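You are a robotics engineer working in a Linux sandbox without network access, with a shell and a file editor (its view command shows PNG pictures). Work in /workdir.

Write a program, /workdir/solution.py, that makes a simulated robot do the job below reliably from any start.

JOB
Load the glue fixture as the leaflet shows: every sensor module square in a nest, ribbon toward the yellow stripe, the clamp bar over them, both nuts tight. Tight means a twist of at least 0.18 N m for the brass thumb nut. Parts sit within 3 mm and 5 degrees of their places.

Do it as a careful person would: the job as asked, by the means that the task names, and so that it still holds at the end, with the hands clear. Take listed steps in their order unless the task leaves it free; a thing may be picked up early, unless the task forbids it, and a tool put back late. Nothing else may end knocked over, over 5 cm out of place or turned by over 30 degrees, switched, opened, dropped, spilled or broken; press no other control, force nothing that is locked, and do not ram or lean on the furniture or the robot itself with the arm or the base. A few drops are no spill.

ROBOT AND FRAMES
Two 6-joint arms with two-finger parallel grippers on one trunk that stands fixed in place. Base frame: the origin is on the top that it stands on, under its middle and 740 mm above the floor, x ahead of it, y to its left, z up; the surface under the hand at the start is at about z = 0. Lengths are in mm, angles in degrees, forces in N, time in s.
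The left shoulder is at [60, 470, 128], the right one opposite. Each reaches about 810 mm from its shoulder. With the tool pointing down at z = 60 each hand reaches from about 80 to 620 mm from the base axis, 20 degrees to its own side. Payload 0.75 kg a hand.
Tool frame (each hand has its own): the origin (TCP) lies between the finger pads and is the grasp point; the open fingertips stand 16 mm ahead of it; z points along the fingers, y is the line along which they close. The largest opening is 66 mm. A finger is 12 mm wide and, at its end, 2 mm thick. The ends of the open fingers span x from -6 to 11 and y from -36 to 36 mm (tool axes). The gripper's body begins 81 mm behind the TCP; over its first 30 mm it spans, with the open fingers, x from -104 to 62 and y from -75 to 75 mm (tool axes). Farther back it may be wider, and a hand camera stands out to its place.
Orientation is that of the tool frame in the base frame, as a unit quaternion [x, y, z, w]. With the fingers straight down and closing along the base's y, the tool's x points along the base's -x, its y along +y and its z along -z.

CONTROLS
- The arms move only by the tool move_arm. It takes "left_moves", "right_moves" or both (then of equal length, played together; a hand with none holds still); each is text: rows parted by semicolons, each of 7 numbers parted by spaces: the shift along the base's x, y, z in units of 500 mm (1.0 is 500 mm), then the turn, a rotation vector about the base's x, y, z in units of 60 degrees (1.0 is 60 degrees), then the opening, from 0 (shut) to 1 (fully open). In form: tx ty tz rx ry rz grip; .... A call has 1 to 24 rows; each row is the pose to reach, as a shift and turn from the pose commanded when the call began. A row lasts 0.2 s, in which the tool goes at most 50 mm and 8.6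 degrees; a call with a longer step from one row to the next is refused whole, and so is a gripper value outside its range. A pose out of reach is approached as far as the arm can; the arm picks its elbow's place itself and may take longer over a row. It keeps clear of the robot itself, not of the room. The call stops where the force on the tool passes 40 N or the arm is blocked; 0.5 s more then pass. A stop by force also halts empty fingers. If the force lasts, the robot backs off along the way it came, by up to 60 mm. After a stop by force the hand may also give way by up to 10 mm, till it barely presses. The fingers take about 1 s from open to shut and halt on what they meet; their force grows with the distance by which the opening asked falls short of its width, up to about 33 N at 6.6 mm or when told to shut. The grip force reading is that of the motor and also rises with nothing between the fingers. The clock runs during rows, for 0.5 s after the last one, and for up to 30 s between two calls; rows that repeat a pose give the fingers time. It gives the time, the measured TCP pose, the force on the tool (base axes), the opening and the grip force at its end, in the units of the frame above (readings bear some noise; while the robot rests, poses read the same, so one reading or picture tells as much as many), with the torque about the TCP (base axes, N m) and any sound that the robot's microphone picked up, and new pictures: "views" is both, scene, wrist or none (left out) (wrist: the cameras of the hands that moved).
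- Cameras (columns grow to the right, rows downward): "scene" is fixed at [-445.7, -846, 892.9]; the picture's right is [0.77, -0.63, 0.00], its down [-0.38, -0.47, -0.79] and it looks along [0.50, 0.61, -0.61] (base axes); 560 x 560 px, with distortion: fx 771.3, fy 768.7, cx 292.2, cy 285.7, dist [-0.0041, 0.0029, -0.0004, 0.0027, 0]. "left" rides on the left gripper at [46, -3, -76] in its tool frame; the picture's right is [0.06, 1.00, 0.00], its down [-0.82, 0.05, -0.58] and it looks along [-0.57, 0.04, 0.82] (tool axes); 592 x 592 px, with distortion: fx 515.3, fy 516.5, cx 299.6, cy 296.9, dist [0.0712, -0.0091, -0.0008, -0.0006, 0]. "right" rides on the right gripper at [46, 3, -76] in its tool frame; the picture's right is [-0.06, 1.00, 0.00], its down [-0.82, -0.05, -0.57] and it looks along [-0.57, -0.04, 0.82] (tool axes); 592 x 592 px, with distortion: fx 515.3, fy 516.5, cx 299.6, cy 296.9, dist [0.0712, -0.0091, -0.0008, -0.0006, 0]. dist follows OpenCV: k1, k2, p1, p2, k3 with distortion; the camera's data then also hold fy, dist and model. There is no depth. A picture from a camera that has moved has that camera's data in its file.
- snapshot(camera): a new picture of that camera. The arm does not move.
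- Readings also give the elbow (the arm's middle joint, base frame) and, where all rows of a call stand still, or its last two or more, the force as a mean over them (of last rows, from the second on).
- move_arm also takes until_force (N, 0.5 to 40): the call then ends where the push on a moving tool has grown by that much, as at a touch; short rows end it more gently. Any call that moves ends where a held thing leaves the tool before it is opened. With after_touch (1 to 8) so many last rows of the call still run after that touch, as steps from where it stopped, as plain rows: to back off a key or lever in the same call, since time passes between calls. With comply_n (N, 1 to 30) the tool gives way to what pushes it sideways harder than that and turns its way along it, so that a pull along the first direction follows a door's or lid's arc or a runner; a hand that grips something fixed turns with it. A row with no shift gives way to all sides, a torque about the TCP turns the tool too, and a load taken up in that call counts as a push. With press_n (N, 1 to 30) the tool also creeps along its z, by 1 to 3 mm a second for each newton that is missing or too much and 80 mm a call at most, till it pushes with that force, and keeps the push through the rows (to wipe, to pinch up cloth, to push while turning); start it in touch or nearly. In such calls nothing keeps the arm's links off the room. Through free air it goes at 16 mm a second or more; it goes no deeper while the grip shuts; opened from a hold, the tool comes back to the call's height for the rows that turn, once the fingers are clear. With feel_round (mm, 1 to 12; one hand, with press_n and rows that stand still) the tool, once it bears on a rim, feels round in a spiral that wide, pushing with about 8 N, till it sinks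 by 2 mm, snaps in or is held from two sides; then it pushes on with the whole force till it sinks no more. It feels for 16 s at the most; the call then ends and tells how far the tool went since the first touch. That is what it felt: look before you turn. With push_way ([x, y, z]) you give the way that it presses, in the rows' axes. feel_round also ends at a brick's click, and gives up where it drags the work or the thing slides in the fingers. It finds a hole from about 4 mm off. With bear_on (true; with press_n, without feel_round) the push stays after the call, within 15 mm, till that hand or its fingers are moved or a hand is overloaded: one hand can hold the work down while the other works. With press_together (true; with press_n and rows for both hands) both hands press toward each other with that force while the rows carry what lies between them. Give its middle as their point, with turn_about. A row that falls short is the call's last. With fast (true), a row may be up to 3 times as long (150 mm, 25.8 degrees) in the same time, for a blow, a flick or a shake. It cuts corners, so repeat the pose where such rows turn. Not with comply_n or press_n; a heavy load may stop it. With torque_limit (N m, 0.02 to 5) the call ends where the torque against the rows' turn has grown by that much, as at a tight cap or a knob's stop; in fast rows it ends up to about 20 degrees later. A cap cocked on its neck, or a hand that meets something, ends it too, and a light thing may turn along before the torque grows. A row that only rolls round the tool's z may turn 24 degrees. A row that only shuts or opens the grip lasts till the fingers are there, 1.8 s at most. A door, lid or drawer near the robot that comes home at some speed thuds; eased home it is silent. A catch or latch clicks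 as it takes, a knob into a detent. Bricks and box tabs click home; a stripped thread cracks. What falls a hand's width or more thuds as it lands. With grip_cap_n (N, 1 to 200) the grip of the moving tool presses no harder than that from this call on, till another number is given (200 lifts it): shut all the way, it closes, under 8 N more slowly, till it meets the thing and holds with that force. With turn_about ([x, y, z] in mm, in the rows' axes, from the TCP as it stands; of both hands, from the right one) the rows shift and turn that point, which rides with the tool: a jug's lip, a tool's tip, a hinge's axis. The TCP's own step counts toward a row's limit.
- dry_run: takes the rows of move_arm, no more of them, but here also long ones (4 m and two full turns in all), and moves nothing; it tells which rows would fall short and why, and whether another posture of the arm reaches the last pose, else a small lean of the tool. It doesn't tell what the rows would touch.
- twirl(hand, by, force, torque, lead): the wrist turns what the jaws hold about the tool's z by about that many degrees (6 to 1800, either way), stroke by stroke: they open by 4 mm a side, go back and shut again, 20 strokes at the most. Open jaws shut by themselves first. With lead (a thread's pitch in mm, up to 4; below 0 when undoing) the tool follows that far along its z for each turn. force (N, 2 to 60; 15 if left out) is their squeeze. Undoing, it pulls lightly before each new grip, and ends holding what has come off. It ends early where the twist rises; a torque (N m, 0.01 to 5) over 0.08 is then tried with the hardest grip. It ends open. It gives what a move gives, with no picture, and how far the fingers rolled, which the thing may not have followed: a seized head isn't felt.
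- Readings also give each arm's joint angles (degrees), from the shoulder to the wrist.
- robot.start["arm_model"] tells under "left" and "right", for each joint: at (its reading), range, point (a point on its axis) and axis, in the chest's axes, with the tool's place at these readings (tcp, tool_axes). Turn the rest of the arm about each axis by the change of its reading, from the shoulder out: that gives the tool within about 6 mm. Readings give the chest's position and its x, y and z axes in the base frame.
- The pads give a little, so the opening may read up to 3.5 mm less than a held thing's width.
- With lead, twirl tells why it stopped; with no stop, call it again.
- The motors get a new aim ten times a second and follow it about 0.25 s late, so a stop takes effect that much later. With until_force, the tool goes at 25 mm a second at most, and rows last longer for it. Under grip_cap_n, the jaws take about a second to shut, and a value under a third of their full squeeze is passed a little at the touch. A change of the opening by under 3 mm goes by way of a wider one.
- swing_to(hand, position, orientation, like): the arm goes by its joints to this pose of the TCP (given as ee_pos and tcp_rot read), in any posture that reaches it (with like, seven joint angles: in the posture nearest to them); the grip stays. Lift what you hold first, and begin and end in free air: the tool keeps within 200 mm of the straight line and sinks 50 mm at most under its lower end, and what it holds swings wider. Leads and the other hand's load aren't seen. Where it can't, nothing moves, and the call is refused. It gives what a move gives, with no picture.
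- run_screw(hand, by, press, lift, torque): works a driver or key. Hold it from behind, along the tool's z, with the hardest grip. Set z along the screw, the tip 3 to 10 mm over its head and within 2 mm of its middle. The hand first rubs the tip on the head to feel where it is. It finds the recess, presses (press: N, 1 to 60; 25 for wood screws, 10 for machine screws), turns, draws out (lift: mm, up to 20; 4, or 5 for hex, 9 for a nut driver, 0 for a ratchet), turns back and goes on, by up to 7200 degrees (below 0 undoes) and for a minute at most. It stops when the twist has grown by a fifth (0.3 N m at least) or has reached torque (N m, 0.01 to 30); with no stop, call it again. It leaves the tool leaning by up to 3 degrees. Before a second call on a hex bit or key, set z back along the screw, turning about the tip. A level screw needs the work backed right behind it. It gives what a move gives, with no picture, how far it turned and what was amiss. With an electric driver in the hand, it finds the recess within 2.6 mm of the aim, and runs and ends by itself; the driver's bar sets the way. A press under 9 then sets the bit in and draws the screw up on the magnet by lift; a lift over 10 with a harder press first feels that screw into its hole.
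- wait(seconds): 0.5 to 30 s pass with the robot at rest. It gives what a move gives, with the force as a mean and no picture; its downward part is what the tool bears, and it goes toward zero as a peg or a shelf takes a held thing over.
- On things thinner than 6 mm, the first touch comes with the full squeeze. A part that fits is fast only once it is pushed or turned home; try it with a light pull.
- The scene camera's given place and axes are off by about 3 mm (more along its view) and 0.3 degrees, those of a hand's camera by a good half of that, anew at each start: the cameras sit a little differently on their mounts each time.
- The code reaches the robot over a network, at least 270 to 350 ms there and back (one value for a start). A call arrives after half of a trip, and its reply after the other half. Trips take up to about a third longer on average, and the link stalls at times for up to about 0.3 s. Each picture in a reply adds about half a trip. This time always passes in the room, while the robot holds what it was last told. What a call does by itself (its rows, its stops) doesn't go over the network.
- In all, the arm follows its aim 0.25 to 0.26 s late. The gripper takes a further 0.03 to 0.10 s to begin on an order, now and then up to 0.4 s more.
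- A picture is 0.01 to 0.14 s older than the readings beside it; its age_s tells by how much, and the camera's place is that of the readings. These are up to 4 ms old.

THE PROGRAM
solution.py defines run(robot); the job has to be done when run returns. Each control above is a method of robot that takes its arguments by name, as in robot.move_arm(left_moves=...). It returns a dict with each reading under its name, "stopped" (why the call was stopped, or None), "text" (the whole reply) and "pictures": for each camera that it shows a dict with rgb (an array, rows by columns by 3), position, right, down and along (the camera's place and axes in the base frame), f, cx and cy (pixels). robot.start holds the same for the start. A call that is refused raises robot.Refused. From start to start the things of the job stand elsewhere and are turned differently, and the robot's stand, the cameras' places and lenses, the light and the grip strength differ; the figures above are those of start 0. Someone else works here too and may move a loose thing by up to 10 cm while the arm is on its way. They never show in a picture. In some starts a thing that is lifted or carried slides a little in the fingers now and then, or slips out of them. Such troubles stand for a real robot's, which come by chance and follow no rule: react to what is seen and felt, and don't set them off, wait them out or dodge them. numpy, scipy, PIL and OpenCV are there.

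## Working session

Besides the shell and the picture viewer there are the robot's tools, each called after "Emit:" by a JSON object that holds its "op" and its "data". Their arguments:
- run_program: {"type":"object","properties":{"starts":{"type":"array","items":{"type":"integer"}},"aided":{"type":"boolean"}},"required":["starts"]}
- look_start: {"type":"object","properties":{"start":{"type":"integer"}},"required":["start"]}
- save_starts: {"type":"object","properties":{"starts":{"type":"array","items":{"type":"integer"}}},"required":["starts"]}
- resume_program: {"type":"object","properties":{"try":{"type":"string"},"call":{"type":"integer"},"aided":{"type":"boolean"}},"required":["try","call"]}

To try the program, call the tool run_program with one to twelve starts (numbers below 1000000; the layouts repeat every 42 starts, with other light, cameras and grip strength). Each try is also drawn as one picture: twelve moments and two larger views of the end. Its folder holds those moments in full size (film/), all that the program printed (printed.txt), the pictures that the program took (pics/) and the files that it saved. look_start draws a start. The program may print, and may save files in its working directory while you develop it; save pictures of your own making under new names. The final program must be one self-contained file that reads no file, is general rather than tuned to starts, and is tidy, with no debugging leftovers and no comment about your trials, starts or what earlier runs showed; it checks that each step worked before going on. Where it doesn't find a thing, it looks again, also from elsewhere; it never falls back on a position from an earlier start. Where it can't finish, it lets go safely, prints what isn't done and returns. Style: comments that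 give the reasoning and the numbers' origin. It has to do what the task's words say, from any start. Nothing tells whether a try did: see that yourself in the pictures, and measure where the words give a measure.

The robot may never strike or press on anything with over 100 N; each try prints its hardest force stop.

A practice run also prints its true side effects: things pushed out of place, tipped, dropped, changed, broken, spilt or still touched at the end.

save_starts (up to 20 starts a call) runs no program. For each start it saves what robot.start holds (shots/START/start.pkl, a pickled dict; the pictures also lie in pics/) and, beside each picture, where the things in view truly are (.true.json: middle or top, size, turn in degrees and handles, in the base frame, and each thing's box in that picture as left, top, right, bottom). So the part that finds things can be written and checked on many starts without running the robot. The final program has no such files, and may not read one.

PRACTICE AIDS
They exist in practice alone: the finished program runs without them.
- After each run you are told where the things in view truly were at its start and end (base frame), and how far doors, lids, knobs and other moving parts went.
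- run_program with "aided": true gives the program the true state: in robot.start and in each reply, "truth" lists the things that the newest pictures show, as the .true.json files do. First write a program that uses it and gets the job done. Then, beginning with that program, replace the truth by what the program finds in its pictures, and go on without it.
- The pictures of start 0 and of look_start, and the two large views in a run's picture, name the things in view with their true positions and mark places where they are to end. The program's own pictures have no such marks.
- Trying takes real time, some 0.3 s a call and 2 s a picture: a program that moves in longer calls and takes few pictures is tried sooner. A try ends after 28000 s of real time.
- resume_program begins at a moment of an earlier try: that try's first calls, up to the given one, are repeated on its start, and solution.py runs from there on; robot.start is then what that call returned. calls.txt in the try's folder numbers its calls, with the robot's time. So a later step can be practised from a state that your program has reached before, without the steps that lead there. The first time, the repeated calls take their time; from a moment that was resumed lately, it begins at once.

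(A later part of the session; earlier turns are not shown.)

```bash
cd /workdir && cat src/60_planning.py src/70_handling.py
```

```text
# ---------------------------------------------------------------- planning
CARRY = 66.0  # the fingertips' height on the way: what they hold clears the studs (44) and an askew module (47)
NEAR_BASE = 225.0  # nearer to its shoulder than this, the robot refuses some of a hand's poses


def tips_of(T):
    return apply(T, (TIP_X, 0, TIP_Z))


def raised(T, height=CARRY):
    return moved(T, z=max(height - tips_of(T)[2], 0))


class Grasp:
    """A way to grip a part across `width`: T is the tool's pose in the part's frame. Leaning lengthens the reach.

    The tips are `height` over the part's underside: a module's must end above its nest's rim (4.3 mm), and a nut's
    must reach below its disc (5 mm). A nut sits near the wrist's axis, to be spun; the others between the tips' middles.
    """

    def __init__(self, kind, turn, lean, width, cost=0, along=0):
        self.lean, self.width, self.cost = lean, width, cost + abs(lean) / 6
        height = {MODULE: 6.2, BAR: 2.5, NUT: 2.8}[kind] + 0.06 * abs(lean)
        tips = pose((-0.7 if kind is NUT else -TIP_X, 0, -TIP_Z))
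        self.T = flat(0, along, height, turn) @ pose(turn=(0, lean, 0)) @ DOWN @ tips


LEANS = (0, 12, -12, 24, -24, 36, -36)
GRASPS = {
    MODULE: [Grasp(MODULE, turn, lean, width, cost) for lean in LEANS[:5]
             for turn, width, cost in ((0, 20.3, 0), (180, 20.3, 0), (90, 32.5, 2), (-90, 32.5, 2))],
    BAR: [Grasp(BAR, turn, lean, 45.8) for lean in LEANS[:5] for turn in (90, -90)],
    NUT: [Grasp(NUT, turn, lean, NUT_WIDTH) for lean in LEANS[:3] for turn in range(0, 360, 30)],
}
# These only serve to get a part out of a tight spot: askew, leaning far, or off its middle.
ROUGH_GRASPS = {
    MODULE: [Grasp(MODULE, turn + skew, lean, width, abs(skew) / 5) for lean in LEANS for skew in (0, 15, -15, 30, -30)
             for turn, width in ((0, 20.3), (180, 20.3), (90, 32.5), (-90, 32.5))],
    BAR: [Grasp(BAR, turn, lean, 45.8, abs(along) / 5, along)
          for lean in LEANS for turn in (90, -90) for along in (0, 25, -25, 50, -50, 80, -80)],
    NUT: [Grasp(NUT, turn, lean, NUT_WIDTH) for lean in LEANS[3:] for turn in range(0, 360, 30)],
}


def body_balls(kind):
    """Points that fill a part's bounding box, as balls."""
    lines = [np.linspace(a, b, int((b - a) / 9) + 2) for a, b in zip(kind.low, kind.high)]
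    return np.stack(np.meshgrid(*lines, 0), -1).reshape(-1, 4)


def carried(T, balls):
    return np.c_[apply(T, balls[:, :3]), balls[:, 3]]


class Planner:
    """Chooses hands, grips and ways that the arms can reach and that keep clear of everything known."""

    def __init__(self, scene):
        self.scene = scene
        self.failures = []  # arms and tool poses with which a step has failed

    def gaps(self, arm, q, balls, leave_out=()):
        """The distances from the forearm and from balls that ride with the tool to each thing."""
        forearm = np.array([(x, 0, 0, 36) for x in (150, 200, 250)])
        balls = np.vstack([carried(forward(arm.side, q), balls), carried(elbow_frame(arm.side, q), forearm)])
        return self.scene.gaps(balls, leave_out)

    def strain(self, arm, poses, balls, leave_out=()):
        """What it costs to work in these tool poses: more with little room, a stretched elbow or a wrist near its end."""
        postures = [reach(arm.side, T) for T in poses]
        if any(q is None for q in postures):
            return np.inf
        gaps = np.min([self.gaps(arm, q, balls, leave_out) for q in postures], axis=0)
        stretch = max(ramp(q[2], 62, 34) * 5 + ramp(abs(q[5]), 150, 169) * 3 for q in postures)
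        return np.inf if gaps.min() < 0.3 else stretch + (12 / (gaps + 2) - 12 / 32).sum()

    def access(self, arm, part, T, grasp):
        """The (strain, opening) for gripping a part, or letting it go, where it lies at pose T."""
        tool = T @ grasp.T
        if part.kind is NUT and self.scene.on_stud(T):
            # A leaning hand cannot spin it, and the camera has to look along the fixture to find the stud.
            if grasp.lean or tool[:2, 0] @ unit((T - self.scene.fixture.T)[:2, 3]) < 0.7:
                return np.inf, 0
        cost = grasp.cost / 2 + sum(4 for hand, U in self.failures if hand is arm and rows_between(U, tool) < 1)
        best = (np.inf, 0)
        for room, extra in ((18, 0), (8, 3)):
            if best[0] > cost + extra + 2:
                strain = self.strain(arm, [tool, raised(tool)], hand_balls(grasp.width + room), [part])
                best = min(best, (strain + cost + extra, grasp.width + room))
        refused = np.isfinite(best[0]) and norm(outward_of(arm.side, tool)) < NEAR_BASE and not arm.allowed(tool)
        return (np.inf, 0) if refused else best

    def options(self, part, T):
        """The strain of each arm with each grasp."""
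        return np.array([[self.access(arm, part, T, grasp)[0] for grasp in GRASPS[part.kind]] for arm in self.scene.arms])

    def direct(self, part, starts, ends):
        """The best (cost, arm, grasp) from the options at the start and at the end."""
        grasps = GRASPS[part.kind]
        if part.kind is NUT:  # it is round, so the hand may arrive turned any way
            leans = np.array([grasp.lean for grasp in grasps])
            ends = np.transpose([ends[:, leans == lean].min(1) for lean in leans])
        hand, k = np.unravel_index((starts + ends).argmin(), starts.shape)
        return (starts + ends)[hand, k], self.scene.arms[hand], grasps[k]

    def free_spots(self, part, places):
        """Poses on the table at these places where the part would lie well clear of all else, with their costs."""
        yaws = (0,) if part.kind is NUT else (0, 180, 30, 210, -30, 150, 60, 240, -60, 120, 90, -90)
        spots = [flat(x, y, 0, yaw_of(self.scene.fixture.T) + yaw) for x, y in places for yaw in yaws
                 if norm((x, abs(y)) - SHOULDER[:2]) > NEAR_BASE + 15]
        balls = body_balls(part.kind)
        gaps = [self.scene.gaps(carried(T, balls[balls[:, 2] == 0]), [part]).min() for T in spots]
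        return [((30 - gap) / 5, T) for gap, T in zip(gaps, spots) if gap > 12]

    def transfer(self, part, goal):
        """The next move toward a goal as (cost, arm, grasp, spot): straight there, or to a spot where it is taken anew."""
        starts, ends = self.options(part, part.T), self.options(part, goal)
        best = (*self.direct(part, starts, ends), None)
        relay = 8  # the cost of setting down and picking up once more
        if best[0] > relay + 4 and np.isfinite(starts).any() and np.isfinite(ends).any():
            # Both hands reach a band along the middle of the bench.
            spots = self.free_spots(part, [(x, y) for x in range(90, 400, 30) for y in range(-90, 91, 30)])
            spots.sort(key=lambda spot: spot[0] + np.hypot(spot[1][0, 3] - 60, abs(spot[1][1, 3]) + 470) / 20)
            for k, (cost, T) in enumerate(spots):
                if k > 12 and np.isfinite(best[0]) or k > 80:
                    break
                between = self.options(part, T)
                first, second = self.direct(part, starts, between), self.direct(part, between, ends)
                total = relay + cost + first[0] + second[0]
                if total < best[0]:
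                    best = (total, *first[1:], T)
        return best

    def route(self, arm, T):
        """Joint angles from where the arm is to a tool pose, drawing the hand in and up as far as things require."""
        start, goal = arm.joints, reach(arm.side, T, 0)
        if goal is None:
            raise Trouble(f"the {arm.name} arm does not reach {T[:3, 3].round()}")
        balls = hand_balls(arm.width)[::-1]
        if arm.load:
            balls = np.vstack([balls, carried(arm.load.T, body_balls(arm.load.kind))])
        needed = np.minimum(np.minimum(self.gaps(arm, start, balls), self.gaps(arm, goal, balls)) - 2, 10)

        def drawn(q, radius, rise):
            U = forward(arm.side, q)
            out = outward_of(arm.side, U)
            return reach(arm.side, moved(U, *(unit(out) * (np.clip(norm(out), *radius) - norm(out)) + (0, 0, rise))), 0)

        def sweep(a, b):
            """The joints move evenly, but the height is held to its straight course."""
            heights = forward(arm.side, a)[2, 3], forward(arm.side, b)[2, 3]
            path = subdivided([a, b], 4.0)
            poses = [forward(arm.side, q) for q in path]
            return [reach(arm.side, moved(U, z=np.interp(k + 1, (0, len(path)), heights) - U[2, 3]), 0)
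                    for k, U in enumerate(poses)]

        for rise in (0, 40, 100, 200):
            for radius in ((NEAR_BASE, 999), (NEAR_BASE, 450), (270, 380), (300, 300), (0, 999)):
                corners = [start, drawn(start, radius, rise), drawn(goal, radius, rise), goal]
                if any(q is None for q in corners):
                    continue
                path = [q for a, b in zip(corners, corners[1:]) for q in sweep(a, b)]
                if all(q is not None and (self.gaps(arm, q, balls) > needed).all() for q in path):
                    return path
        raise Trouble(f"the {arm.name} arm finds no clear way to {T[:3, 3].round()}")

    def stroke(self, arm):
        """The least and the greatest twist of the wrist through which the gripper's body can spin where it is."""
        def room(twist):
            return self.gaps(arm, np.r_[arm.joints[:5], -arm.side * twist], balls[balls[:, 3] > 0]).min()

        balls = hand_balls(FULL_OPENING)
        needed = min(12, room(arm.twist) - 5)
        blocked = [twist for twist in range(-180, 181, 10) if abs(twist) > 170 or room(twist) < needed]
        return max(t for t in blocked if t < arm.twist) + 20, min(t for t in blocked if t > arm.twist) - 20

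    def viewpoint(self, arm, point, distance, roll):
        """The best (cost, tool pose) that shows a point steeply and clear of the fingers, the wrist near this roll."""
        sight = arm.mount[:3, :3] @ unit(np.array([0, -0.2, 1]))
        balls, best = hand_balls(FULL_OPENING), (np.inf, None)
        for lean in (-22, -5, 10):
            for heading in range(0, 360, 30):
                T = flat(0, 0, 0, heading) @ pose(turn=(0, -lean, 0)) @ DOWN
                T[:3, 3] = point - T[:3, :3] @ (arm.mount[:3, 3] + distance * sight)
                cost = self.strain(arm, [T], balls) + abs(lean + 22) / 10
                if np.isfinite(cost):
                    best = min(best, (cost + abs(reach(arm.side, T)[5] - roll) / 25, T), key=lambda b: b[0])
        return best


# ---------------------------------------------------------------- handling parts


def around_shoulder(arm, bearing, radius, height, roll, lean):
    """Joint angles for a tool pose in the arm's own polar terms; a bearing of 90 points to the other arm."""
    T = flat(SHOULDER[0], SHOULDER[1] * arm.side, 0, -arm.side * bearing) @ pose((radius, 0, height), (0, -lean, 0))
    return inverse(arm.side, T @ DOWN @ flat(0, 0, 0, -arm.side * roll))


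def misfit(kind, T, goal):
    """How far a part at pose T is off its goal: sideways at its worst end, and in height at its highest end."""
    away = inv(goal) @ T
    ends = np.array({MODULE: box(-17, 17, -11, 11, 0, 0), BAR: [(0, y, 0) for y in STUD_YS], NUT: [(0, 0, 0)]}[kind])
    shifts = apply(away, ends) - ends
    return np.hypot(*shifts[:, :2].T).max(), shifts[:, 2].max()


class Worker:
    """The skills: going, looking, picking up and putting down. One arm works while the other is parked."""

    def __init__(self, robot):
        self.robot = robot
        self.arms = [Arm(robot, name) for name in ("left", "right")]
        self.scene = Scene(self.arms)
        self.planner = Planner(self.scene)

    def rise(self, arm, height=CARRY):
        if tips_of(arm.tool)[2] < height - 8:
            arm.move(raised(arm.tool, height), pace=0.5)

    def park(self, arm):
        q = around_shoulder(arm, 0, 280, 300, -60, 10)
        if np.abs(q - arm.joints).max() > 12:
            self.rise(arm)
            arm.follow(self.planner.route(arm, forward(arm.side, q)))

    def travel(self, arm, T):
        self.park(self.arms[1 - self.arms.index(arm)])
        self.rise(arm)
        arm.follow(self.planner.route(arm, T))

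    def look(self, arm):
        """Takes a picture, and measures by it how the load sits in the fingers and where the hand is."""
        view = arm.look()
        if arm.load and arm.width < 12:
            raise Trouble(f"the {arm.load.kind.name} has left the fingers")
        view.load_seen = arm.load is not None and self.measure_load(view)
        view.located = self.scene.locate_hand(view)
        return view

    def measure_load(self, view):
        load, arm = view.arm.load, view.arm
        # The pads fix the part across them; it may slide along them and swing about the line between them.
        axes = np.abs(load.T[:3, :3].T)
        spread = np.r_[axes @ (5, 0.7, 3), axes @ (1.5, 8, 1.5)]
        for rough, swings in ((1.5, [0]), (5, [0, 10, -10])):
            guesses = [arm.tool @ pose((0, 0, 12), (0, swing, 0)) @ pose((0, 0, -12)) @ load.T for swing in swings]
            seen = self.scene.measure(view, load.kind, guesses, spread, [load], rough)
            if seen.share > (0.8 if load.kind is NUT else 0.5):
                load.T = arm.mount @ seen.T
                return True
        return False

    def sight(self, arm, part):
        """Measures a part anew from close by. If it is no longer as planned for, it is sought and the plan dropped."""
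        view = self.look(arm)
        if part.kind is NUT and self.scene.on_stud(part.T):
            return  # the stud tells its place, and the fingers will tell whether it is there
        seen = self.scene.fit_part(view, part.kind, part.T, [part], part.kind is NUT)
        if seen is None:
            self.scene.lose(part)
            self.scene.detect(view, part.kind)
            raise Trouble(f"the {part.kind.name} is not where it was")
        away = inv(part.T) @ seen.T
        part.T, part.count = seen.T if self.scene.on_fixture(seen.place) else level(seen.T), seen.count
        if norm(away[:2, 3]) > 25 or abs(yaw_of(away)) > 15:
            raise Trouble(f"the {part.kind.name} lies otherwise than it seemed")

    def approach(self, arm, part, grasp):
        """Brings the open fingers down on either side of a part, measuring it twice on the way."""
        def over():
            """The grip's pose, but with the tips just over the part's top."""
            return raised(part.T @ grasp.T, part.place[2] + part.kind.high[2] + 4)

        arm.opening = FULL_OPENING
        self.travel(arm, raised(part.T @ grasp.T, CARRY + part.place[2]))
        self.sight(arm, part)
        strain, arm.opening = self.planner.access(arm, part, part.T, grasp)
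        if not np.isfinite(strain):
            arm.opening = FULL_OPENING
            raise Trouble(f"there is no room to grip the {part.kind.name} that way")
        arm.move(moved(over(), z=5), pace=0.6)
        self.sight(arm, part)
        arm.move(over(), pace=2 * SLOW)
        arm.settle(part.T @ grasp.T)

    def grip(self, arm, part, least, most):
        arm.set_opening(0)
        if arm.width < 12:
            self.scene.lose(part)
        # The pads give, so the opening reads up to 3.5 mm less than the width.
        if not least - 4 < arm.width < most + 1.5:
            raise Trouble(f"the fingers did not shut on the {part.kind.name} as they should")

    def take(self, arm, part, least, most):
        self.grip(arm, part, least, most)
        self.scene.things.remove(part)
        held = inv(arm.tool) @ part.T
        held[1, 3] = 0  # the fingers have centred it
        arm.load = Thing(part.kind, held)

    def pick(self, arm, part, grasp):
        self.approach(arm, part, grasp)
        self.take(arm, part, grasp.width, grasp.width)
        arm.move(moved(arm.tool, z=12), pace=0.3)
        if not self.look(arm).load_seen:
            raise Trouble(f"the {part.kind.name} does not sit in the fingers as it should")

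    def fetch(self, part):
        """Brings a part that no proper grip reaches to a free spot, held any way."""
        cost, arm, grasp = min(((self.planner.access(arm, part, part.T, grasp)[0], arm, grasp)
                                for arm in self.arms for grasp in ROUGH_GRASPS[part.kind]), key=lambda way: way[0])
        if not np.isfinite(cost):
            raise Trouble(f"no hand can get at the {part.kind.name}")
        self.planner.failures.append((arm, part.T @ grasp.T))
        self.approach(arm, part, grasp)
        self.take(arm, part, grasp.width, grasp.width + 15)
        self.put_aside(arm)

    def release(self, arm):
        """Opens by a few mm a side, the push taken away first. Returns the part as it is believed to lie."""
        part = Thing(arm.load.kind, arm.tool @ arm.load.T)
        arm.relax()
        arm.load = None
        arm.set_opening(arm.width + 12)
        self.scene.things.append(part)
        return part

    def let_go(self, arm):
        part = self.release(arm)
        arm.move(raised(arm.tool, part.place[2] + part.kind.high[2] + 6), pace=0.4)
        return part

    def set_down(self, arm, T):
        """Puts the load on the table at pose T."""
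        self.travel(arm, raised(T @ inv(arm.load.T)))
        self.look(arm)
        arm.move(moved(T @ inv(arm.load.T), z=14), pace=0.6)
        self.look(arm)
        tool = T @ inv(arm.load.T)
        arm.move(moved(tool, z=5), pace=SLOW)
        for depth in range(0, 15, 3):  # the table has it when the hand stops following
            arm.move(moved(tool, z=-depth), touching=True, pace=SLOW)
            if arm.tool[2, 3] - tool[2, 3] + depth > 2.5:
                break
        part = self.let_go(arm)
        part.T = level(part.T)
        self.sight(arm, part)

    def put_aside(self, arm):
        """Sets the load down on the nearest free spot that this grip reaches with ease."""
        here, balls = arm.tool[:2, 3], hand_balls(arm.width + 12)
        places = sorted(((x, y) for x in range(90, 500, 40) for y in range(-400, 401, 40)), key=lambda p: norm(p - here))
        best = (np.inf, None)
        for cost, T in self.planner.free_spots(arm.load, places[:90]):
            cost += norm(T[:2, 3] - here) / 40
            if cost < best[0]:
                tool = T @ inv(arm.load.T)
                best = min(best, (cost + self.planner.strain(arm, [tool, raised(tool)], balls), T), key=lambda b: b[0])
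        if best[1] is None:
            raise Trouble(f"there is no free spot for the {arm.load.kind.name}")
        self.set_down(arm, best[1])

    def off_slot(self, arm, slot):
        """Looks, and tells how far the load is off a pose in the fixture's frame: sideways and in height."""
        view = self.look(arm)
        if not view.load_seen or not view.located:
            raise Trouble(f"the {'fixture' if view.load_seen else arm.load.kind.name} does not show as it should")
        return misfit(arm.load.kind, arm.tool @ arm.load.T, self.scene.fixture.T @ slot)

    def tool_for(self, arm, slot, height=0.0):
        return self.scene.fixture.T @ moved(slot, z=height) @ inv(arm.load.T)

    def align(self, arm, slot, height, within):
        """Holds the load this high over its slot, correcting by the camera till it is `within` so many mm of it."""
        arm.move(self.tool_for(arm, slot, height + 9), pace=0.5)
        self.off_slot(arm, slot)
        arm.move(self.tool_for(arm, slot, height + 4), pace=SLOW)
        for _ in range(4):
            arm.settle(self.tool_for(arm, slot, height))
            sideways, above = self.off_slot(arm, slot)
            if sideways < within:
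                break
        return above

    def lower(self, arm, slot, above, home):
        """Lowers the load, pressing no more than 7 mm of the arm's give (some 10 N), and tells whether it got home."""
        stuck = 0
        while stuck < 4:
            step = min(above - home + 4, 7) - (arm.tool[2, 3] - arm.aim[2, 3])
            if step > 0.5:
                arm.move(moved(arm.aim, z=-step), touching=True, pace=SLOW)
            before, above = above, self.off_slot(arm, slot)[1]
            if above < home and before < home + 4:
                return True
            if above > before - 1.5:  # it rests on an edge, and the camera tells which way it has to slide
                stuck += 1
                arm.nudge(self.tool_for(arm, slot), touching=True)
        return False

    def insert(self, arm, slot, entry, within):
        """Lowers the load into a slot that begins to guide it at the height `entry`."""
        self.travel(arm, raised(self.tool_for(arm, slot, entry + 22)))
        self.off_slot(arm, slot)
        for _ in range(3):
            # Tips that hold a module too low come down on the rim first; it then drops the last bit when let go.
            early = entry - apply(inv(arm.load.T), (TIP_X, 0, TIP_Z))[2] if arm.load.kind is MODULE else 0
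            if self.lower(arm, slot, self.align(arm, slot, entry + 2.5, within), np.clip(early + 1.2, 2.2, 3.8)):
                return
            arm.move(self.tool_for(arm, slot, entry + 22), pace=0.3)
        raise Trouble(f"the {arm.load.kind.name} does not go in")

    def takes_thread(self, arm):
        """Turns the nut in the fingers with a light push and tries it with a light pull, which lifts a loose one."""
        arm.move(moved(arm.aim, z=-4), touching=True, pace=SLOW)
        turn = self.planner.stroke(arm)[1] - arm.twist
        arm.roll(turn, 10, torque_limit=0.15)
        arm.relax()
        height = arm.tool[2, 3]
        arm.move(moved(arm.tool, z=7), touching=True, pace=SLOW)
        return arm.tool[2, 3] < height + 3

    def start_nut(self, arm, slot):
        """Sets the nut on its stud, whose tip enters 2 mm before the thread begins, and turns it till it holds."""
        entry = STUD_TOP - slot[2, 3]
        for _ in range(4):
            self.travel(arm, raised(self.tool_for(arm, slot, entry + 22)))
            self.off_slot(arm, slot)
            above = self.align(arm, slot, entry + 2.5, 0.5)
            arm.move(moved(arm.aim, z=entry - 2 - above), touching=True, pace=SLOW)
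            low, high = self.planner.stroke(arm)
            if arm.twist > max(high - 180, low):  # wind back, to have half a turn for finding the thread
                arm.roll(max(high - 180, low) - arm.twist, 10)
            if self.takes_thread(arm):
                return self.release(arm)
        raise Trouble("the thumb nut does not take the thread")

    def turn_nut(self, arm, nut, slot, turn, step, torque):
        """One stroke of the wrist with the hand centred anew. Tells whether the nut resisted with this torque."""
        low, high = self.planner.stroke(arm)
        if arm.twist > max(high - turn, low) + 1:
            arm.roll(low - arm.twist)
        # With the tips 5 mm over the bar, the pads span the nut's disc all the way down.
        x, y, z = (self.scene.fixture.T @ slot)[:3, 3]
        arm.settle(flat(x, y, z + 5 + TIP_Z, yaw_of(arm.tool @ DOWN)) @ DOWN)
        self.grip(arm, nut, NUT_WIDTH, NUT_WIDTH)
        resisted = arm.roll(min(turn, high - arm.twist), step, torque_limit=torque)
        arm.relax()
        arm.set_opening(NUT_WIDTH + 12)
        return resisted

    def run_down(self, arm, nut, slot):
        """Runs a started nut down its 6 turns and tightens it. (The robot's twirl lets so soft an arm sink and wander.)

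        Near 0.3 N m the pads slip and the hand begins to roll off the nut, so the last strokes are short and slow.
        The nut has to resist twice with well over the 0.18 N m asked; only a weak grip settles for 0.2.
        """
        low, high = self.planner.stroke(arm)
        strokes, resisted = int(7 * 360 / max(high - low, 30)) + 1, 0
        for torques in np.linspace(0.27, 0.2, 12).reshape(3, 4):
            if not any(self.turn_nut(arm, nut, slot, 360, 10, 0.08) for _ in range(strokes)):
                break
            for torque in torques:
                resisted += self.turn_nut(arm, nut, slot, 14, 2, torque)
                if resisted == 2:
                    return
        raise Trouble("the thumb nut does not come tight")
```

```bash
cd /workdir && cat src/80_job.py src/90_run.py devwrap.py probe_head.py probe.py p.sh mkres.py
```

```text
# ---------------------------------------------------------------- the job
# Where the parts belong, in the fixture's frame, in the leaflet's order.
SLOTS = {MODULE: [flat(0, y, NEST_FLOOR) for y in NEST_YS], BAR: [flat(0, 0, COLLAR_TOP)],
         NUT: [flat(0, y, COLLAR_TOP + BAR_THICK) for y in STUD_YS]}
# Bearings and radii from which a hand looks straight down on its half of the bench, high over the leaflet.
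SWEEPS = [((80, 300), (45, 330), (10, 300), (-25, 250)), ((100, 230), (62, 380), (60, 210), (27, 380), (10, 210), (-45, 230))]


class Job(Worker):
    vain_searches = 0

    def sweep(self, places):
        views = []
        for arm in self.arms:
            arm.opening = FULL_OPENING
            for bearing, radius in places:
                arm.follow([around_shoulder(arm, bearing, radius, 400, -165, 36)])
                views.append(arm.look())
            self.park(arm)
        return views

    def survey(self):
        scene, views = self.scene, []
        for arm in self.arms:
            arm.follow([around_shoulder(arm, arm.joints[0], 360, 310, -arm.joints[5], 0)])
        for places in SWEEPS:
            if scene.fixture is None:
                views += self.sweep(places)
                scene.find_fixture(views)
        if scene.fixture is None:
            raise Trouble("the fixture is nowhere to be seen")
        scene.find_bystanders(views)
        # Two sights with the wrist turned either way tell its offsets from those of the arm.
        for arm in self.arms:
            for roll in (-150, 0):
                self.travel(arm, self.planner.viewpoint(arm, scene.fixture.place, 330, roll)[1])
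                views.append(arm.look())
                scene.find_fixture(views[-1:])
        scene.find_bystanders(views)
        for kind in SLOTS:
            for view in views:
                scene.detect(view, kind)

    def look_at(self, point, distance):
        """A view of a point from above by the hand that gets there most easily, or None."""
        options = [(*self.planner.viewpoint(arm, point, distance, 0), arm) for arm in self.arms]
        cost, T, arm = min(options, key=lambda option: option[0])
        if np.isfinite(cost):
            arm.opening = FULL_OPENING
            self.travel(arm, T)
            return self.look(arm)

    def search(self, kind):
        """Looks for missing parts: from above where they were last known to be, and then over the whole bench."""
        scene = self.scene
        while scene.lost:
            point = scene.lost.pop() * (1, 1, 0)
            view = len(scene.all(kind)) < len(SLOTS[kind]) and self.look_at(point, 330)
            if view:
                scene.detect(view, kind)
        for places in SWEEPS:
            if not scene.loose(kind):
                for arm in self.arms:
                    self.park(arm)
                for view in self.sweep(places):
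                    scene.detect(view, kind)
        if not scene.loose(kind):
            self.vain_searches += 1
            raise Trouble(f"a {kind.name} is nowhere to be seen")

    def open_slots(self, kind):
        F = self.scene.fixture.T
        return [slot for slot in SLOTS[kind] if not any(thing.placed for thing in self.scene.at(kind, F @ slot))]

    def choose(self, kind):
        """The next part and its slot. Parts keep their order from left to right, which makes the shortest ways."""
        slots, F = self.open_slots(kind), self.scene.fixture.T
        parts = sorted(self.scene.loose(kind), key=lambda part: -part.count)[:len(slots)]
        for part in parts:
            if kind is NUT and self.scene.on_stud(part.T):
                return part, min(slots, key=lambda slot: norm((F @ slot)[:3, 3] - part.place))
        parts.sort(key=lambda part: -part.place[1])
        slots.sort(key=lambda slot: -(F @ slot)[1, 3])
        # A part that lies askew on the fixture is in the way of the others.
        return max(zip(parts, slots), key=lambda pair: (self.scene.on_fixture(pair[0].place), -abs(pair[0].place[1])))

    def advance(self, kind):
        """Brings one part to its slot, or to a spot on the way there. What fails is tried another way next time."""
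        part, slot = self.choose(kind)
        cost, arm, grasp, spot = self.planner.transfer(part, self.scene.fixture.T @ slot)
        if not np.isfinite(cost):
            return self.fetch(part)
        self.planner.failures.append((arm, part.T @ grasp.T))
        if kind is NUT and self.scene.on_stud(part.T):
            self.approach(arm, part, grasp)
            self.take(arm, part, grasp.width, grasp.width)
            if not self.takes_thread(arm):
                raise Trouble("the thumb nut lay loose on its stud")
            return self.tighten(arm, self.release(arm), slot, part.T @ grasp.T)
        self.pick(arm, part, grasp)
        target, turn = self.scene.fixture.T @ slot if spot is None else spot, np.eye(4)
        if kind is NUT:  # it is round, so the hand may arrive turned any way
            alike = [other for other in GRASPS[NUT] if other.lean == grasp.lean]
            turn = min(alike, key=lambda other: self.planner.access(arm, part, target, other)).T @ inv(grasp.T)
        self.planner.failures[-1] = (arm, target @ turn @ grasp.T)
        if spot is not None:
            self.set_down(arm, spot @ turn)
        elif kind is NUT:
            self.tighten(arm, self.start_nut(arm, slot @ turn), slot, target @ turn @ grasp.T)
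        else:
            self.insert(arm, slot, *{MODULE: (RIM_TOP - NEST_FLOOR, 1.0), BAR: (STUD_TOP - COLLAR_TOP, 0.6)}[kind])
            self.verify(self.let_go(arm), slot, self.look(arm))
        self.planner.failures.pop()

    def tighten(self, arm, nut, slot, tool):
        nut.T = self.scene.fixture.T @ moved(slot, z=2)
        self.run_down(arm, nut, slot)
        self.travel(arm, raised(tool))
        # The twist has shown that it is down, so only a clear sight of it standing too high counts against that.
        nut.placed = self.seated(nut, slot, self.look(arm)) is not False
        if not nut.placed:
            raise Trouble("the thumb nut is tight but not down")

    def seated(self, part, slot, view):
        """Whether the view shows the part in its slot, well within the 3 mm and 5 degrees asked; None if it can't tell."""
        goal = self.scene.fixture.T @ slot
        seen = self.scene.measure(view, part.kind, [goal], (5, 5, 5, 8, 8, 8), [part], 2)
        if view.located and convincing(part.kind, seen):
            sideways, above = misfit(part.kind, view.camera @ seen.T, goal)
            part.T = goal if sideways < 2.5 and above < 2 else view.camera @ seen.T
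            return part.T is goal

    def verify(self, part, slot, view):
        """Marks a part as placed if this view, or else one from elsewhere, shows it seated."""
        if not (view and self.seated(part, slot, view)):
            view = self.look_at(part.place, 90 + part.kind.radius * 2)
            if not (view and self.seated(part, slot, view)):
                part.placed = False
                raise Trouble(f"the {part.kind.name} is not seated")
        part.placed = True

    def review(self, kind):
        """Checks the placed parts once more before they are covered, since one may have been shifted meanwhile."""
        view = self.look_at(self.scene.fixture.place, 290)
        for slot in SLOTS[kind]:
            for part in self.scene.at(kind, self.scene.fixture.T @ slot):
                if part.placed:
                    self.verify(part, slot, view)

    def recover(self):
        """Gets both hands empty and up after a step has failed."""
        for arm in self.arms:
            if arm.load:
                arm.hold()  # fingers that have lost their load take a moment to shut
            if arm.load and arm.width < 12:
                self.scene.lost.append(tips_of(arm.tool))
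                arm.load = None
            if arm.load:
                self.put_aside(arm)
            elif arm.opening == 0:
                arm.set_opening(arm.width + 12)
            self.rise(arm)

    def complete(self, kind):
        """Fills the slots of one kind. Setting down on the way and every mishap cost a round each."""
        for _ in range(3 * len(SLOTS[kind]) + 8):
            if self.vain_searches > 1:
                break
            try:
                self.recover()
                if not self.open_slots(kind):
                    return self.review(kind) if kind is MODULE else None
                self.search(kind)
                self.advance(kind)
            except Trouble as trouble:
                print("Trying anew:", trouble)
        raise Trouble(f"a {kind.name} is not in its place")

    def withdraw(self):
        """Ends with both hands empty, open and clear of the work, as far as that can be had."""
        for step in (self.recover, self.recover, *(functools.partial(self.park, arm) for arm in self.arms)):
            try:
                step()
            except Trouble as trouble:
                print("While withdrawing:", trouble)


def run(robot):
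    job, todo = Job(robot), list(SLOTS)
    try:
        job.survey()
        while todo:
            job.complete(todo[0])
            todo.pop(0)
    except Trouble as trouble:
        print(f"Stopped, since {trouble}. Not done:", ", ".join(kind.name for kind in todo))
    job.withdraw()


# ======== development only
import pickle, time, traceback
np.set_printoptions(precision=1, suppress=True, linewidth=200)
DEV = dict(truth=[], n=0, t=0, views=[], F=None, log=open('dev.txt', 'w'))
def say(*a): print('[%d %.0fs]' % (DEV['n'], DEV['t']), *a, file=DEV['log'], flush=True)
def six(T): return np.r_[T[:3, 3], turn_of(T)]
class Spy:
    def __init__(s, robot): s.robot, s.start, s.Refused = robot, robot.start, robot.Refused
    def __getattr__(s, name):
        f = getattr(s.robot, name)
        def call(**k):
            DEV['n'] += 1
            r = f(**k)
            DEV['t'] = r.get('time_s', DEV['t'])
            if r.get('pictures'): DEV['truth'] = r.get('truth', []); DEV['pic'] = r['pictures']
            DEV['r'] = r
            if name == 'move_arm':
                h = 'left' if 'left_moves' in k else 'right'
                DEV.setdefault('calls', []).append((DEV['n'], h, np.array([x.split() for x in k[h + '_moves'].split(';')], float), r['time_s'], r[h + '_joint angles'], r[h + '_ee_pos'], r['stopped'], r[h + '_wrist_force']))
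            if r.get('stopped'): say(name, 'stopped:', r.get('stopped'))
            return r
        return call
def true_near(kind, p):
    names = {MODULE: ('sensor module', 13.5, 0), BAR: ('clamp bar', 4, 90), NUT: ('brass thumb nut', 7.5, 0)}
    n, h, dy = names[kind]
    c = [(norm(np.array(t['centre']) - p), t) for t in DEV['truth'] if t['name'] == n]
    if not c or DEV['F'] is None: return ''
    t = min(c, key=lambda x: x[0])[1]
    return 'true %s yaw %d tilt %d' % (np.array(t['centre']) - (*DEV['F'], h), wrap(t['yaw'] + dy), t['tilt'])
def wrap_method(cls, name, after=None, before=None):
    f = getattr(cls, name)
    def g(s, *a, **k):
        if before: before(s, *a, **k)
        r = f(s, *a, **k)
        if after: after(s, r, *a, **k)
        return r
    setattr(cls, name, g)
def _measure(s, r, view, kind, guesses, spread, leave_out=(), rough=6.0):
    if not DEV.get('loud') or r.count < 12 or (DEV.get('detecting') and r.share < .6): return
    T = view.camera @ r.T
    if kind is FIXTURE:
        if r.count > 30: say('      fixture %.2f/%d' % (r.share, r.count), six(inv(guesses[0]) @ T))
    else: say('      %s %.2f/%d moved' % (kind.name, r.share, r.count), six(inv(guesses[0]) @ T), 'at', six(inv(s.fixture.T) @ T), true_near(kind, T[:3, 3]))
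wrap_method(Scene, 'measure', _measure)
wrap_method(Scene, 'detect', lambda *a, **k: DEV.update(detecting=0), lambda *a, **k: DEV.update(detecting=1))
def _look(s, r):
    job = DEV['job']
    DEV['views'].append(dict(n=DEV['n'], hand=s.name, pic={k: v for k, v in DEV['pic'][s.name].items()}, mount=s.mount, read=s.read, bench=s.bench, width=s.width,
        offsets=s.offsets, load=s.load and (s.load.kind.name, s.load.T), things=[(t.kind.name, t.T, t.placed) for t in job.scene.things], truth=DEV['truth']))
wrap_method(Arm, 'look', _look)
wrap_method(Arm, 'settle', lambda s, r, T: say('    settled', difference(T, s.tool)))
wrap_method(Arm, 'move', lambda s, r, T, **k: (k.get('touching') or k.get('pace',1)<.2) and say('    pushed' if k.get('touching') else '    slow', difference(T, s.tool)))
wrap_method(Arm, 'nudge', None, lambda s, T, touching=False: say('    nudge from', difference(T, s.tool)))
wrap_method(Arm, 'set_opening', lambda s, r, o, *f: say('    opening', round(o), '->', s.width))
wrap_method(Worker, 'off_slot', lambda s, r, arm, slot: say('    off_slot', np.array(r), 'rel', six(inv(s.scene.fixture.T @ slot) @ arm.tool @ arm.load.T), 'tips', apply(inv(arm.load.T), (TIP_X, 0, TIP_Z))))
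wrap_method(Worker, 'pick', None, lambda s, arm, part, g: say('PICK', arm.name, part.kind.name, six(part.T), 'lean', g.lean, 'width', g.width))
wrap_method(Worker, 'set_down', None, lambda s, arm, T: say('SET DOWN', six(T)))
wrap_method(Worker, 'insert', None, lambda s, arm, slot, *a: say('INSERT', six(slot), 'q', arm.joints))
wrap_method(Worker, 'start_nut', None, lambda s, arm, slot, *a: say('SCREW', six(slot)))
wrap_method(Worker, 'takes_thread', lambda s, r, arm: say('  THREAD', r, tipsF(arm)))
wrap_method(Job, 'search', None, lambda s, kind: (s.scene.lost or not s.scene.loose(kind)) and say('SEARCH', s.scene.lost))
wrap_method(Worker, 'put_aside', None, lambda s, arm: say('PUT ASIDE'))
def tipsF(arm): return apply(inv(DEV['job'].scene.fixture.T) @ arm.tool, (0, 0, TIP_Z))
def _roll(s, r, angle, step=20, **k):
    m = np.array(DEV['r'][s.name + '_moment'])
    say('    roll %d' % angle, k.get('torque_limit', ''), r, 'twist %.1f' % s.twist, 'M %.2f' % (m @ s.tool[:3, 2]), 'tips', tipsF(s), 'tilt %.1f' % tilt_of(s.tool @ DOWN), 'w', s.width, 'lag', turn_of(inv(forward(s.side, s.read)) @ s.facing), 'F', DEV['r'][s.name + '_wrist_force'])
wrap_method(Arm, 'roll', _roll)
_print = print
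def print(*a, **k):
    if 'file' not in k: say('TROUBLE', *a)
    _print(*a, **k)
def _survey(s, r):
    DEV['loud'] = True
    for t in s.scene.things[1:]: say('  ', t.kind.name, six(t.T), t.count)
    say('offsets', s.arms[0].offsets, s.arms[1].offsets)
wrap_method(Job, 'survey', _survey)
def state_of(job):
    return dict(n=DEV['n'], F=DEV['F'], things=[(t.kind.name, t.T, t.count, t.placed) for t in job.scene.things], cov=job.scene.calibration.covariance,
                arms=[dict({k: getattr(a, k) for k in ('facing', 'offsets', 'lead', 'push', 'opening', 'bench', 'mount')}, load=a.load and (a.load.kind.name, a.load.T)) for a in job.arms])
def checkpoint(job, *a): DEV.setdefault('states', {})[DEV['n']] = state_of(job)
wrap_method(Job, 'advance', None, checkpoint)
wrap_method(Worker, 'start_nut', None, checkpoint)
RESUME = None
def restore(robot):
    K = {k.name: k for k in (FIXTURE, MODULE, BAR, NUT, TRAY, LEAFLET, STAND)}
    st = RESUME; DEV['n'] = st['n']; DEV['F'] = st['F']; DEV['loud'] = True
    robot.start = dict(robot.wait(seconds=0.5)); robot.start['pictures'] = {h: robot.snapshot(camera=h)['pictures'][h] for h in ('left', 'right')}
    if st['F'] is None: DEV['F'] = None
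    job = DEV['job'] = Job(robot); S = job.scene; S.things = []
    for n, T, c, p in st['things']:
        S.things.append(Thing(K[n], T, c)); S.things[-1].placed = p
    S.fixture = S.all(FIXTURE)[0]; S.calibration = Calibration(job.arms, S.fixture); S.calibration.covariance = st['cov']
    for a, d in zip(job.arms, st['arms']):
        a.__dict__.update(d); a.load = d['load'] and Thing(K[d['load'][0]], d['load'][1])
    return job
_init = Job.__init__
def _job_init(s, robot): DEV['job'] = s; _init(s, robot)
Job.__init__ = _job_init
_run = run
def dev_main(robot):
    if not RESUME: return _run(robot)
    job = restore(robot)
    for kind in SLOTS:
        if job.open_slots(kind): job.complete(kind)
    job.withdraw()
wrap_method(Worker, 'fetch', None, lambda s, part: say('FETCH', part.kind.name, six(part.T)))
wrap_method(Job, 'review', None, lambda s, kind: say('REVIEW'))
wrap_method(Job, 'seated', lambda s, r, part, slot, view: say('  SEATED', r, part.kind.name))
wrap_method(Job, 'withdraw', lambda s, r: say('END', [(t.kind.name[-3:], bool(t.placed)) for t in s.scene.things if t.kind in SLOTS], 'real %.0f s' % (time.time() - T0), 'cpu %.0f' % time.process_time()))
T0 = time.time()
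def run(robot):
    m = [t['centre'] for t in robot.start.get('truth', []) if t['name'] == 'sensor module' and t['centre'][2] > 25]
    if m: DEV['F'] = round((m[0][0] - 10) / 50) * 50 + 10, round((m[0][1] + 30) / 50) * 50
    try: dev_main(Spy(robot))
    except Exception: say(traceback.format_exc()); print(traceback.format_exc()[-600:])
    for v in DEV['views']: v['pic']['rgb'] = cv2.imencode('.png', np.asarray(v['pic']['rgb']))[1]
    pickle.dump(dict(views=DEV['views'], states=DEV.get('states'), calls=DEV.get('calls'), start={k: v for k, v in robot.start.items() if k != 'pictures'}), open('log.pkl', 'wb'))
def nut_yaw(arm):
    arm.hold(views='wrist')
    c = [t for t in DEV['truth'] if t['name'] == 'brass thumb nut' and t['centre'][2] > 30]
    return c[0]['yaw'] if c else None
def still(arm, n=10):
    r = arm.play([np.zeros(6)] * n); R = forward(arm.side, arm.read)[:3, :3]
    return np.array(r[arm.name + '_moment']) @ R[:, 2], np.array(r[arm.name + '_wrist_force']) @ R
def setup(robot):
    global job, arm, slot, nut
    job = restore(robot); arm = job.arms[0]
    arm.facing, arm.lead, arm.push = forward(arm.side, arm.read), sag(arm.read), np.zeros(6)
    slot = SLOTS[NUT][0]; nut = Thing(NUT, job.scene.fixture.T @ slot); job.scene.things.append(nut)
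def centre(h=4, x0=0, y0=0, shut=True):
    arm.relax(); arm.set_opening(NUT_WIDTH + 12)
    job.look(arm)
    x, y, z = (job.scene.fixture.T @ slot)[:3, 3]
    T = flat(x, y, z + h + TIP_Z, yaw_of(arm.tool @ DOWN)) @ DOWN @ pose((-x0, -y0, 0))
    arm.settle(T)
    if abs(arm.tool[2, 3] - T[2, 3]) > 1.2: arm.settle(T)
    if shut: arm.set_opening(0)
def rep(tag, pic=True):
    M, F = still(arm)
    rel = apply(inv(arm.tool) @ job.scene.fixture.T, (0, 118, 46))
    say('P', tag, 'tw %.1f' % arm.twist, 'M %.3f' % M, 'lag %.2f' % turn_of(inv(forward(arm.side, arm.read)) @ arm.facing)[2], 'yaw', pic and nut_yaw(arm), 'w', arm.width, 'nut', rel, 'F', F)
def dev_main(robot):
    setup(robot)
    arm.relax(); arm.set_opening(NUT_WIDTH + 12)
    for k in range(2):
        arm.roll(6, 2); rep('air cw', 0)
    for k in range(2):
        arm.roll(-6, 2); rep('air ccw', 0)
    centre(); arm.roll(-45, 5); rep('undone')
    centre()
    for k in range(3):
        arm.roll(6, 2); rep('cw')
    for k in range(18):
        arm.roll(3, 1); rep('cw')
    centre(2); rep('pull')
    for k in range(8):
        arm.move(moved(arm.aim, z=2), touching=True, pace=SLOW); rep('pull', 0)
    centre(); rep('side')
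    for k in range(8):
        arm.move(arm.aim @ pose((0, 3, 0)), touching=True, pace=SLOW); rep('side', 0)
    arm.relax()
d=$(ls -d runs/* | tail -1); date; grep -E " P |stopped|Error" $d/dev.txt | sed -E 's/ +/ /g; s/\[ /[/g; s/ \]/]/g; s/^\[[0-9]+ [0-9]+s\] P //; s/ yaw 0//' | cut -c1-150; cat $d/printed.txt | tail -5
"""mkres.py RUN N: resume state built from the last view at or before call N (for a moment right after a stop or a relax)"""
import sys,pickle,glob,base64
import numpy as np
L=pickle.load(open(f'/workdir/runs/{sys.argv[1]}/log.pkl','rb')); N=int(sys.argv[2])
st=L['states'][max(k for k in L['states'] if k<=N)]
v=[v for v in L['views'] if v['n']<=N][-1]
for a,h in zip(st['arms'],('left','right')):
    w=[v for v in L['views'] if v['n']<=N and v['hand']==h][-1]
    a['offsets']=w['offsets']; a['load']=None
    c=[c for c in L['calls'] if c[0]<=N and c[1]==h][-1]; a['opening']=c[2][-1,6]*66
st['things']=[(n,T,100,p) for n,T,p in v['things']]; st['n']=N
open('/workdir/resume_state.py','w').write('import base64\nRESUME=pickle.loads(base64.b64decode(%r))\n'%base64.b64encode(pickle.dumps(st)))
```

View /workdir/start0/pics/000_scene.png

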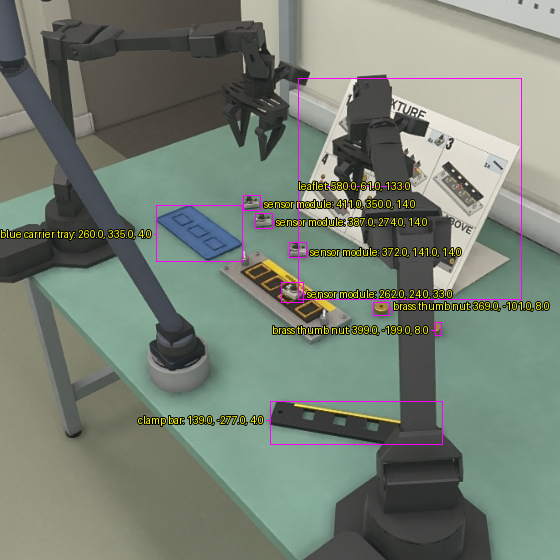

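```bash
cd /workdir && ls runs | tail -30; cat runs/022_start7/printed.txt | tail -20; ls runs/022_start7 runs/022_start8; nproc; free -g
```

```text
020_start0
021_start1
021_start22
021_start30
021_start36
021_start6
021_start9
022_start10
022_start11
022_start12
022_start14
022_start15
022_start16
022_start17
022_start2
022_start3
022_start4
022_start7
022_start8
023_start7
024_start7
025_start0
025_start1
025_start17
025_start22
025_start3
025_start30
025_start7
025_start9
026_start7
Trying anew: the thumb nut does not come tight
Trying anew: the thumb nut does not come tight
Trying anew: the thumb nut lay loose on its stud
Trying anew: the left arm was stopped (stopped in row 4 (left hand): the held thing left the tool; the commanded pose is now the measured one)
Trying anew: the left arm was stopped (stopped in row 4 (left hand): the force on the tool passed its limit at 43 N (the readings are from after the stop); the commanded pose is now the measured one)
Trying anew: the left arm was stopped (stopped in row 2 (left hand): the held thing left the tool; the commanded pose is now the measured one)
Trying anew: a thumb nut is nowhere to be seen
Trying anew: a thumb nut is nowhere to be seen
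Stopped, since a thumb nut is not in its place. Not done: thumb nut
runs/022_start7:
calls.txt
dev.txt
film
film.png
log.pkl
pics
printed.txt
solution.py

runs/022_start8:
calls.txt
dev.txt
film
film.png
pics
printed.txt
solution.py
2
               total        used        free      shared  buff/cache   available
Mem:               3           0           3           0           0           3
Swap:              0           0           0
```

```bash
cd /workdir && grep -nE "stopped|TROUBLE|THREAD|SCREW|PICK|PUT" runs/022_start7/dev.txt | tail -30 | cut -c1-220; cat t28.py
```

```text
381:[383 930s] move_arm stopped: stopped in row 11 (left hand): the torque grew by the amount asked; the commanded pose is now the measured one
415:[429 1015s] move_arm stopped: stopped in row 3 (left hand): the torque grew by the amount asked; the commanded pose is now the measured one
454:[476 1104s] move_arm stopped: stopped in row 3 (left hand): the torque grew by the amount asked; the commanded pose is now the measured one
484:[510 1169s] TROUBLE Trying anew: the thumb nut does not come tight
494:[524 1197s] move_arm stopped: stopped in row 5 (left hand): the torque grew by the amount asked; the commanded pose is now the measured one
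497:[526 1201s]   THREAD True [ -0.6 119.2  41.2]
506:[535 1218s] move_arm stopped: stopped in row 3 (left hand): the torque grew by the amount asked; the commanded pose is now the measured one
538:[576 1295s] move_arm stopped: stopped in row 3 (left hand): the torque grew by the amount asked; the commanded pose is now the measured one
572:[623 1382s] move_arm stopped: stopped in row 3 (left hand): the torque grew by the amount asked; the commanded pose is now the measured one
592:[644 1423s] move_arm stopped: stopped in row 6 (left hand): the torque grew by the amount asked; the commanded pose is now the measured one
604:[655 1443s] TROUBLE Trying anew: the thumb nut does not come tight
614:[669 1472s] move_arm stopped: stopped in row 3 (left hand): the torque grew by the amount asked; the commanded pose is now the measured one
617:[671 1476s]   THREAD False [ -0.1 119.1  43.4]
618:[671 1476s] TROUBLE Trying anew: the thumb nut lay loose on its stud
619:[672 1477s] PUT ASIDE
621:[673 1479s] move_arm stopped: stopped in row 4 (left hand): the held thing left the tool; the commanded pose is now the measured one
622:[673 1479s] TROUBLE Trying anew: the left arm was stopped (stopped in row 4 (left hand): the held thing left the tool; the commanded pose is now the measured one)
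626:[677 1486s] PICK right thumb nut [ 140.2 -113.6   -3.9    0.1    0.     0. ] lean 0 width 25.5
654:[703 1554s] PICK left thumb nut [119.8   0.3   0.    0.    0.   30.3] lean 0 width 25.5
669:[715 1585s] SCREW [  0. 118.  36.  -0.  -0. -90.]
688:[734 1626s] move_arm stopped: stopped in row 4 (left hand): the force on the tool passed its limit at 43 N (the readings are from after the stop); the commanded pose is now the measured one
689:[734 1626s] TROUBLE Trying anew: the left arm was stopped (stopped in row 4 (left hand): the force on the tool passed its limit at 43 N (the readings are from after the stop); the commanded pose is now the measured o
690:[735 1628s] PUT ASIDE
703:[748 1658s] PICK left thumb nut [171.7 160.3   0.2   0.    0.    0.6] lean 0 width 25.5
718:[759 1680s] SCREW [  0. 118.  36.   0.   0. -60.]
757:[798 1784s] move_arm stopped: stopped in row 2 (left hand): the held thing left the tool; the commanded pose is now the measured one
758:[798 1784s] TROUBLE Trying anew: the left arm was stopped (stopped in row 2 (left hand): the held thing left the tool; the commanded pose is now the measured one)
762:[852 1928s] TROUBLE Trying anew: a thumb nut is nowhere to be seen
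764:[900 2067s] TROUBLE Trying anew: a thumb nut is nowhere to be seen
765:[900 2067s] TROUBLE Stopped, since a thumb nut is not in its place. Not done: thumb nut
from lib import *
import sys
L=log(sys.argv[1])
for n,h,rows,t,j,p,st,F in L['calls']:
    if int(sys.argv[2])<=n<=int(sys.argv[3]): print(n,h,len(rows),t,(rows[-1,:6]*np.repeat((500,60),3)).round(1),np.array(p),np.array(F),bool(st))
```

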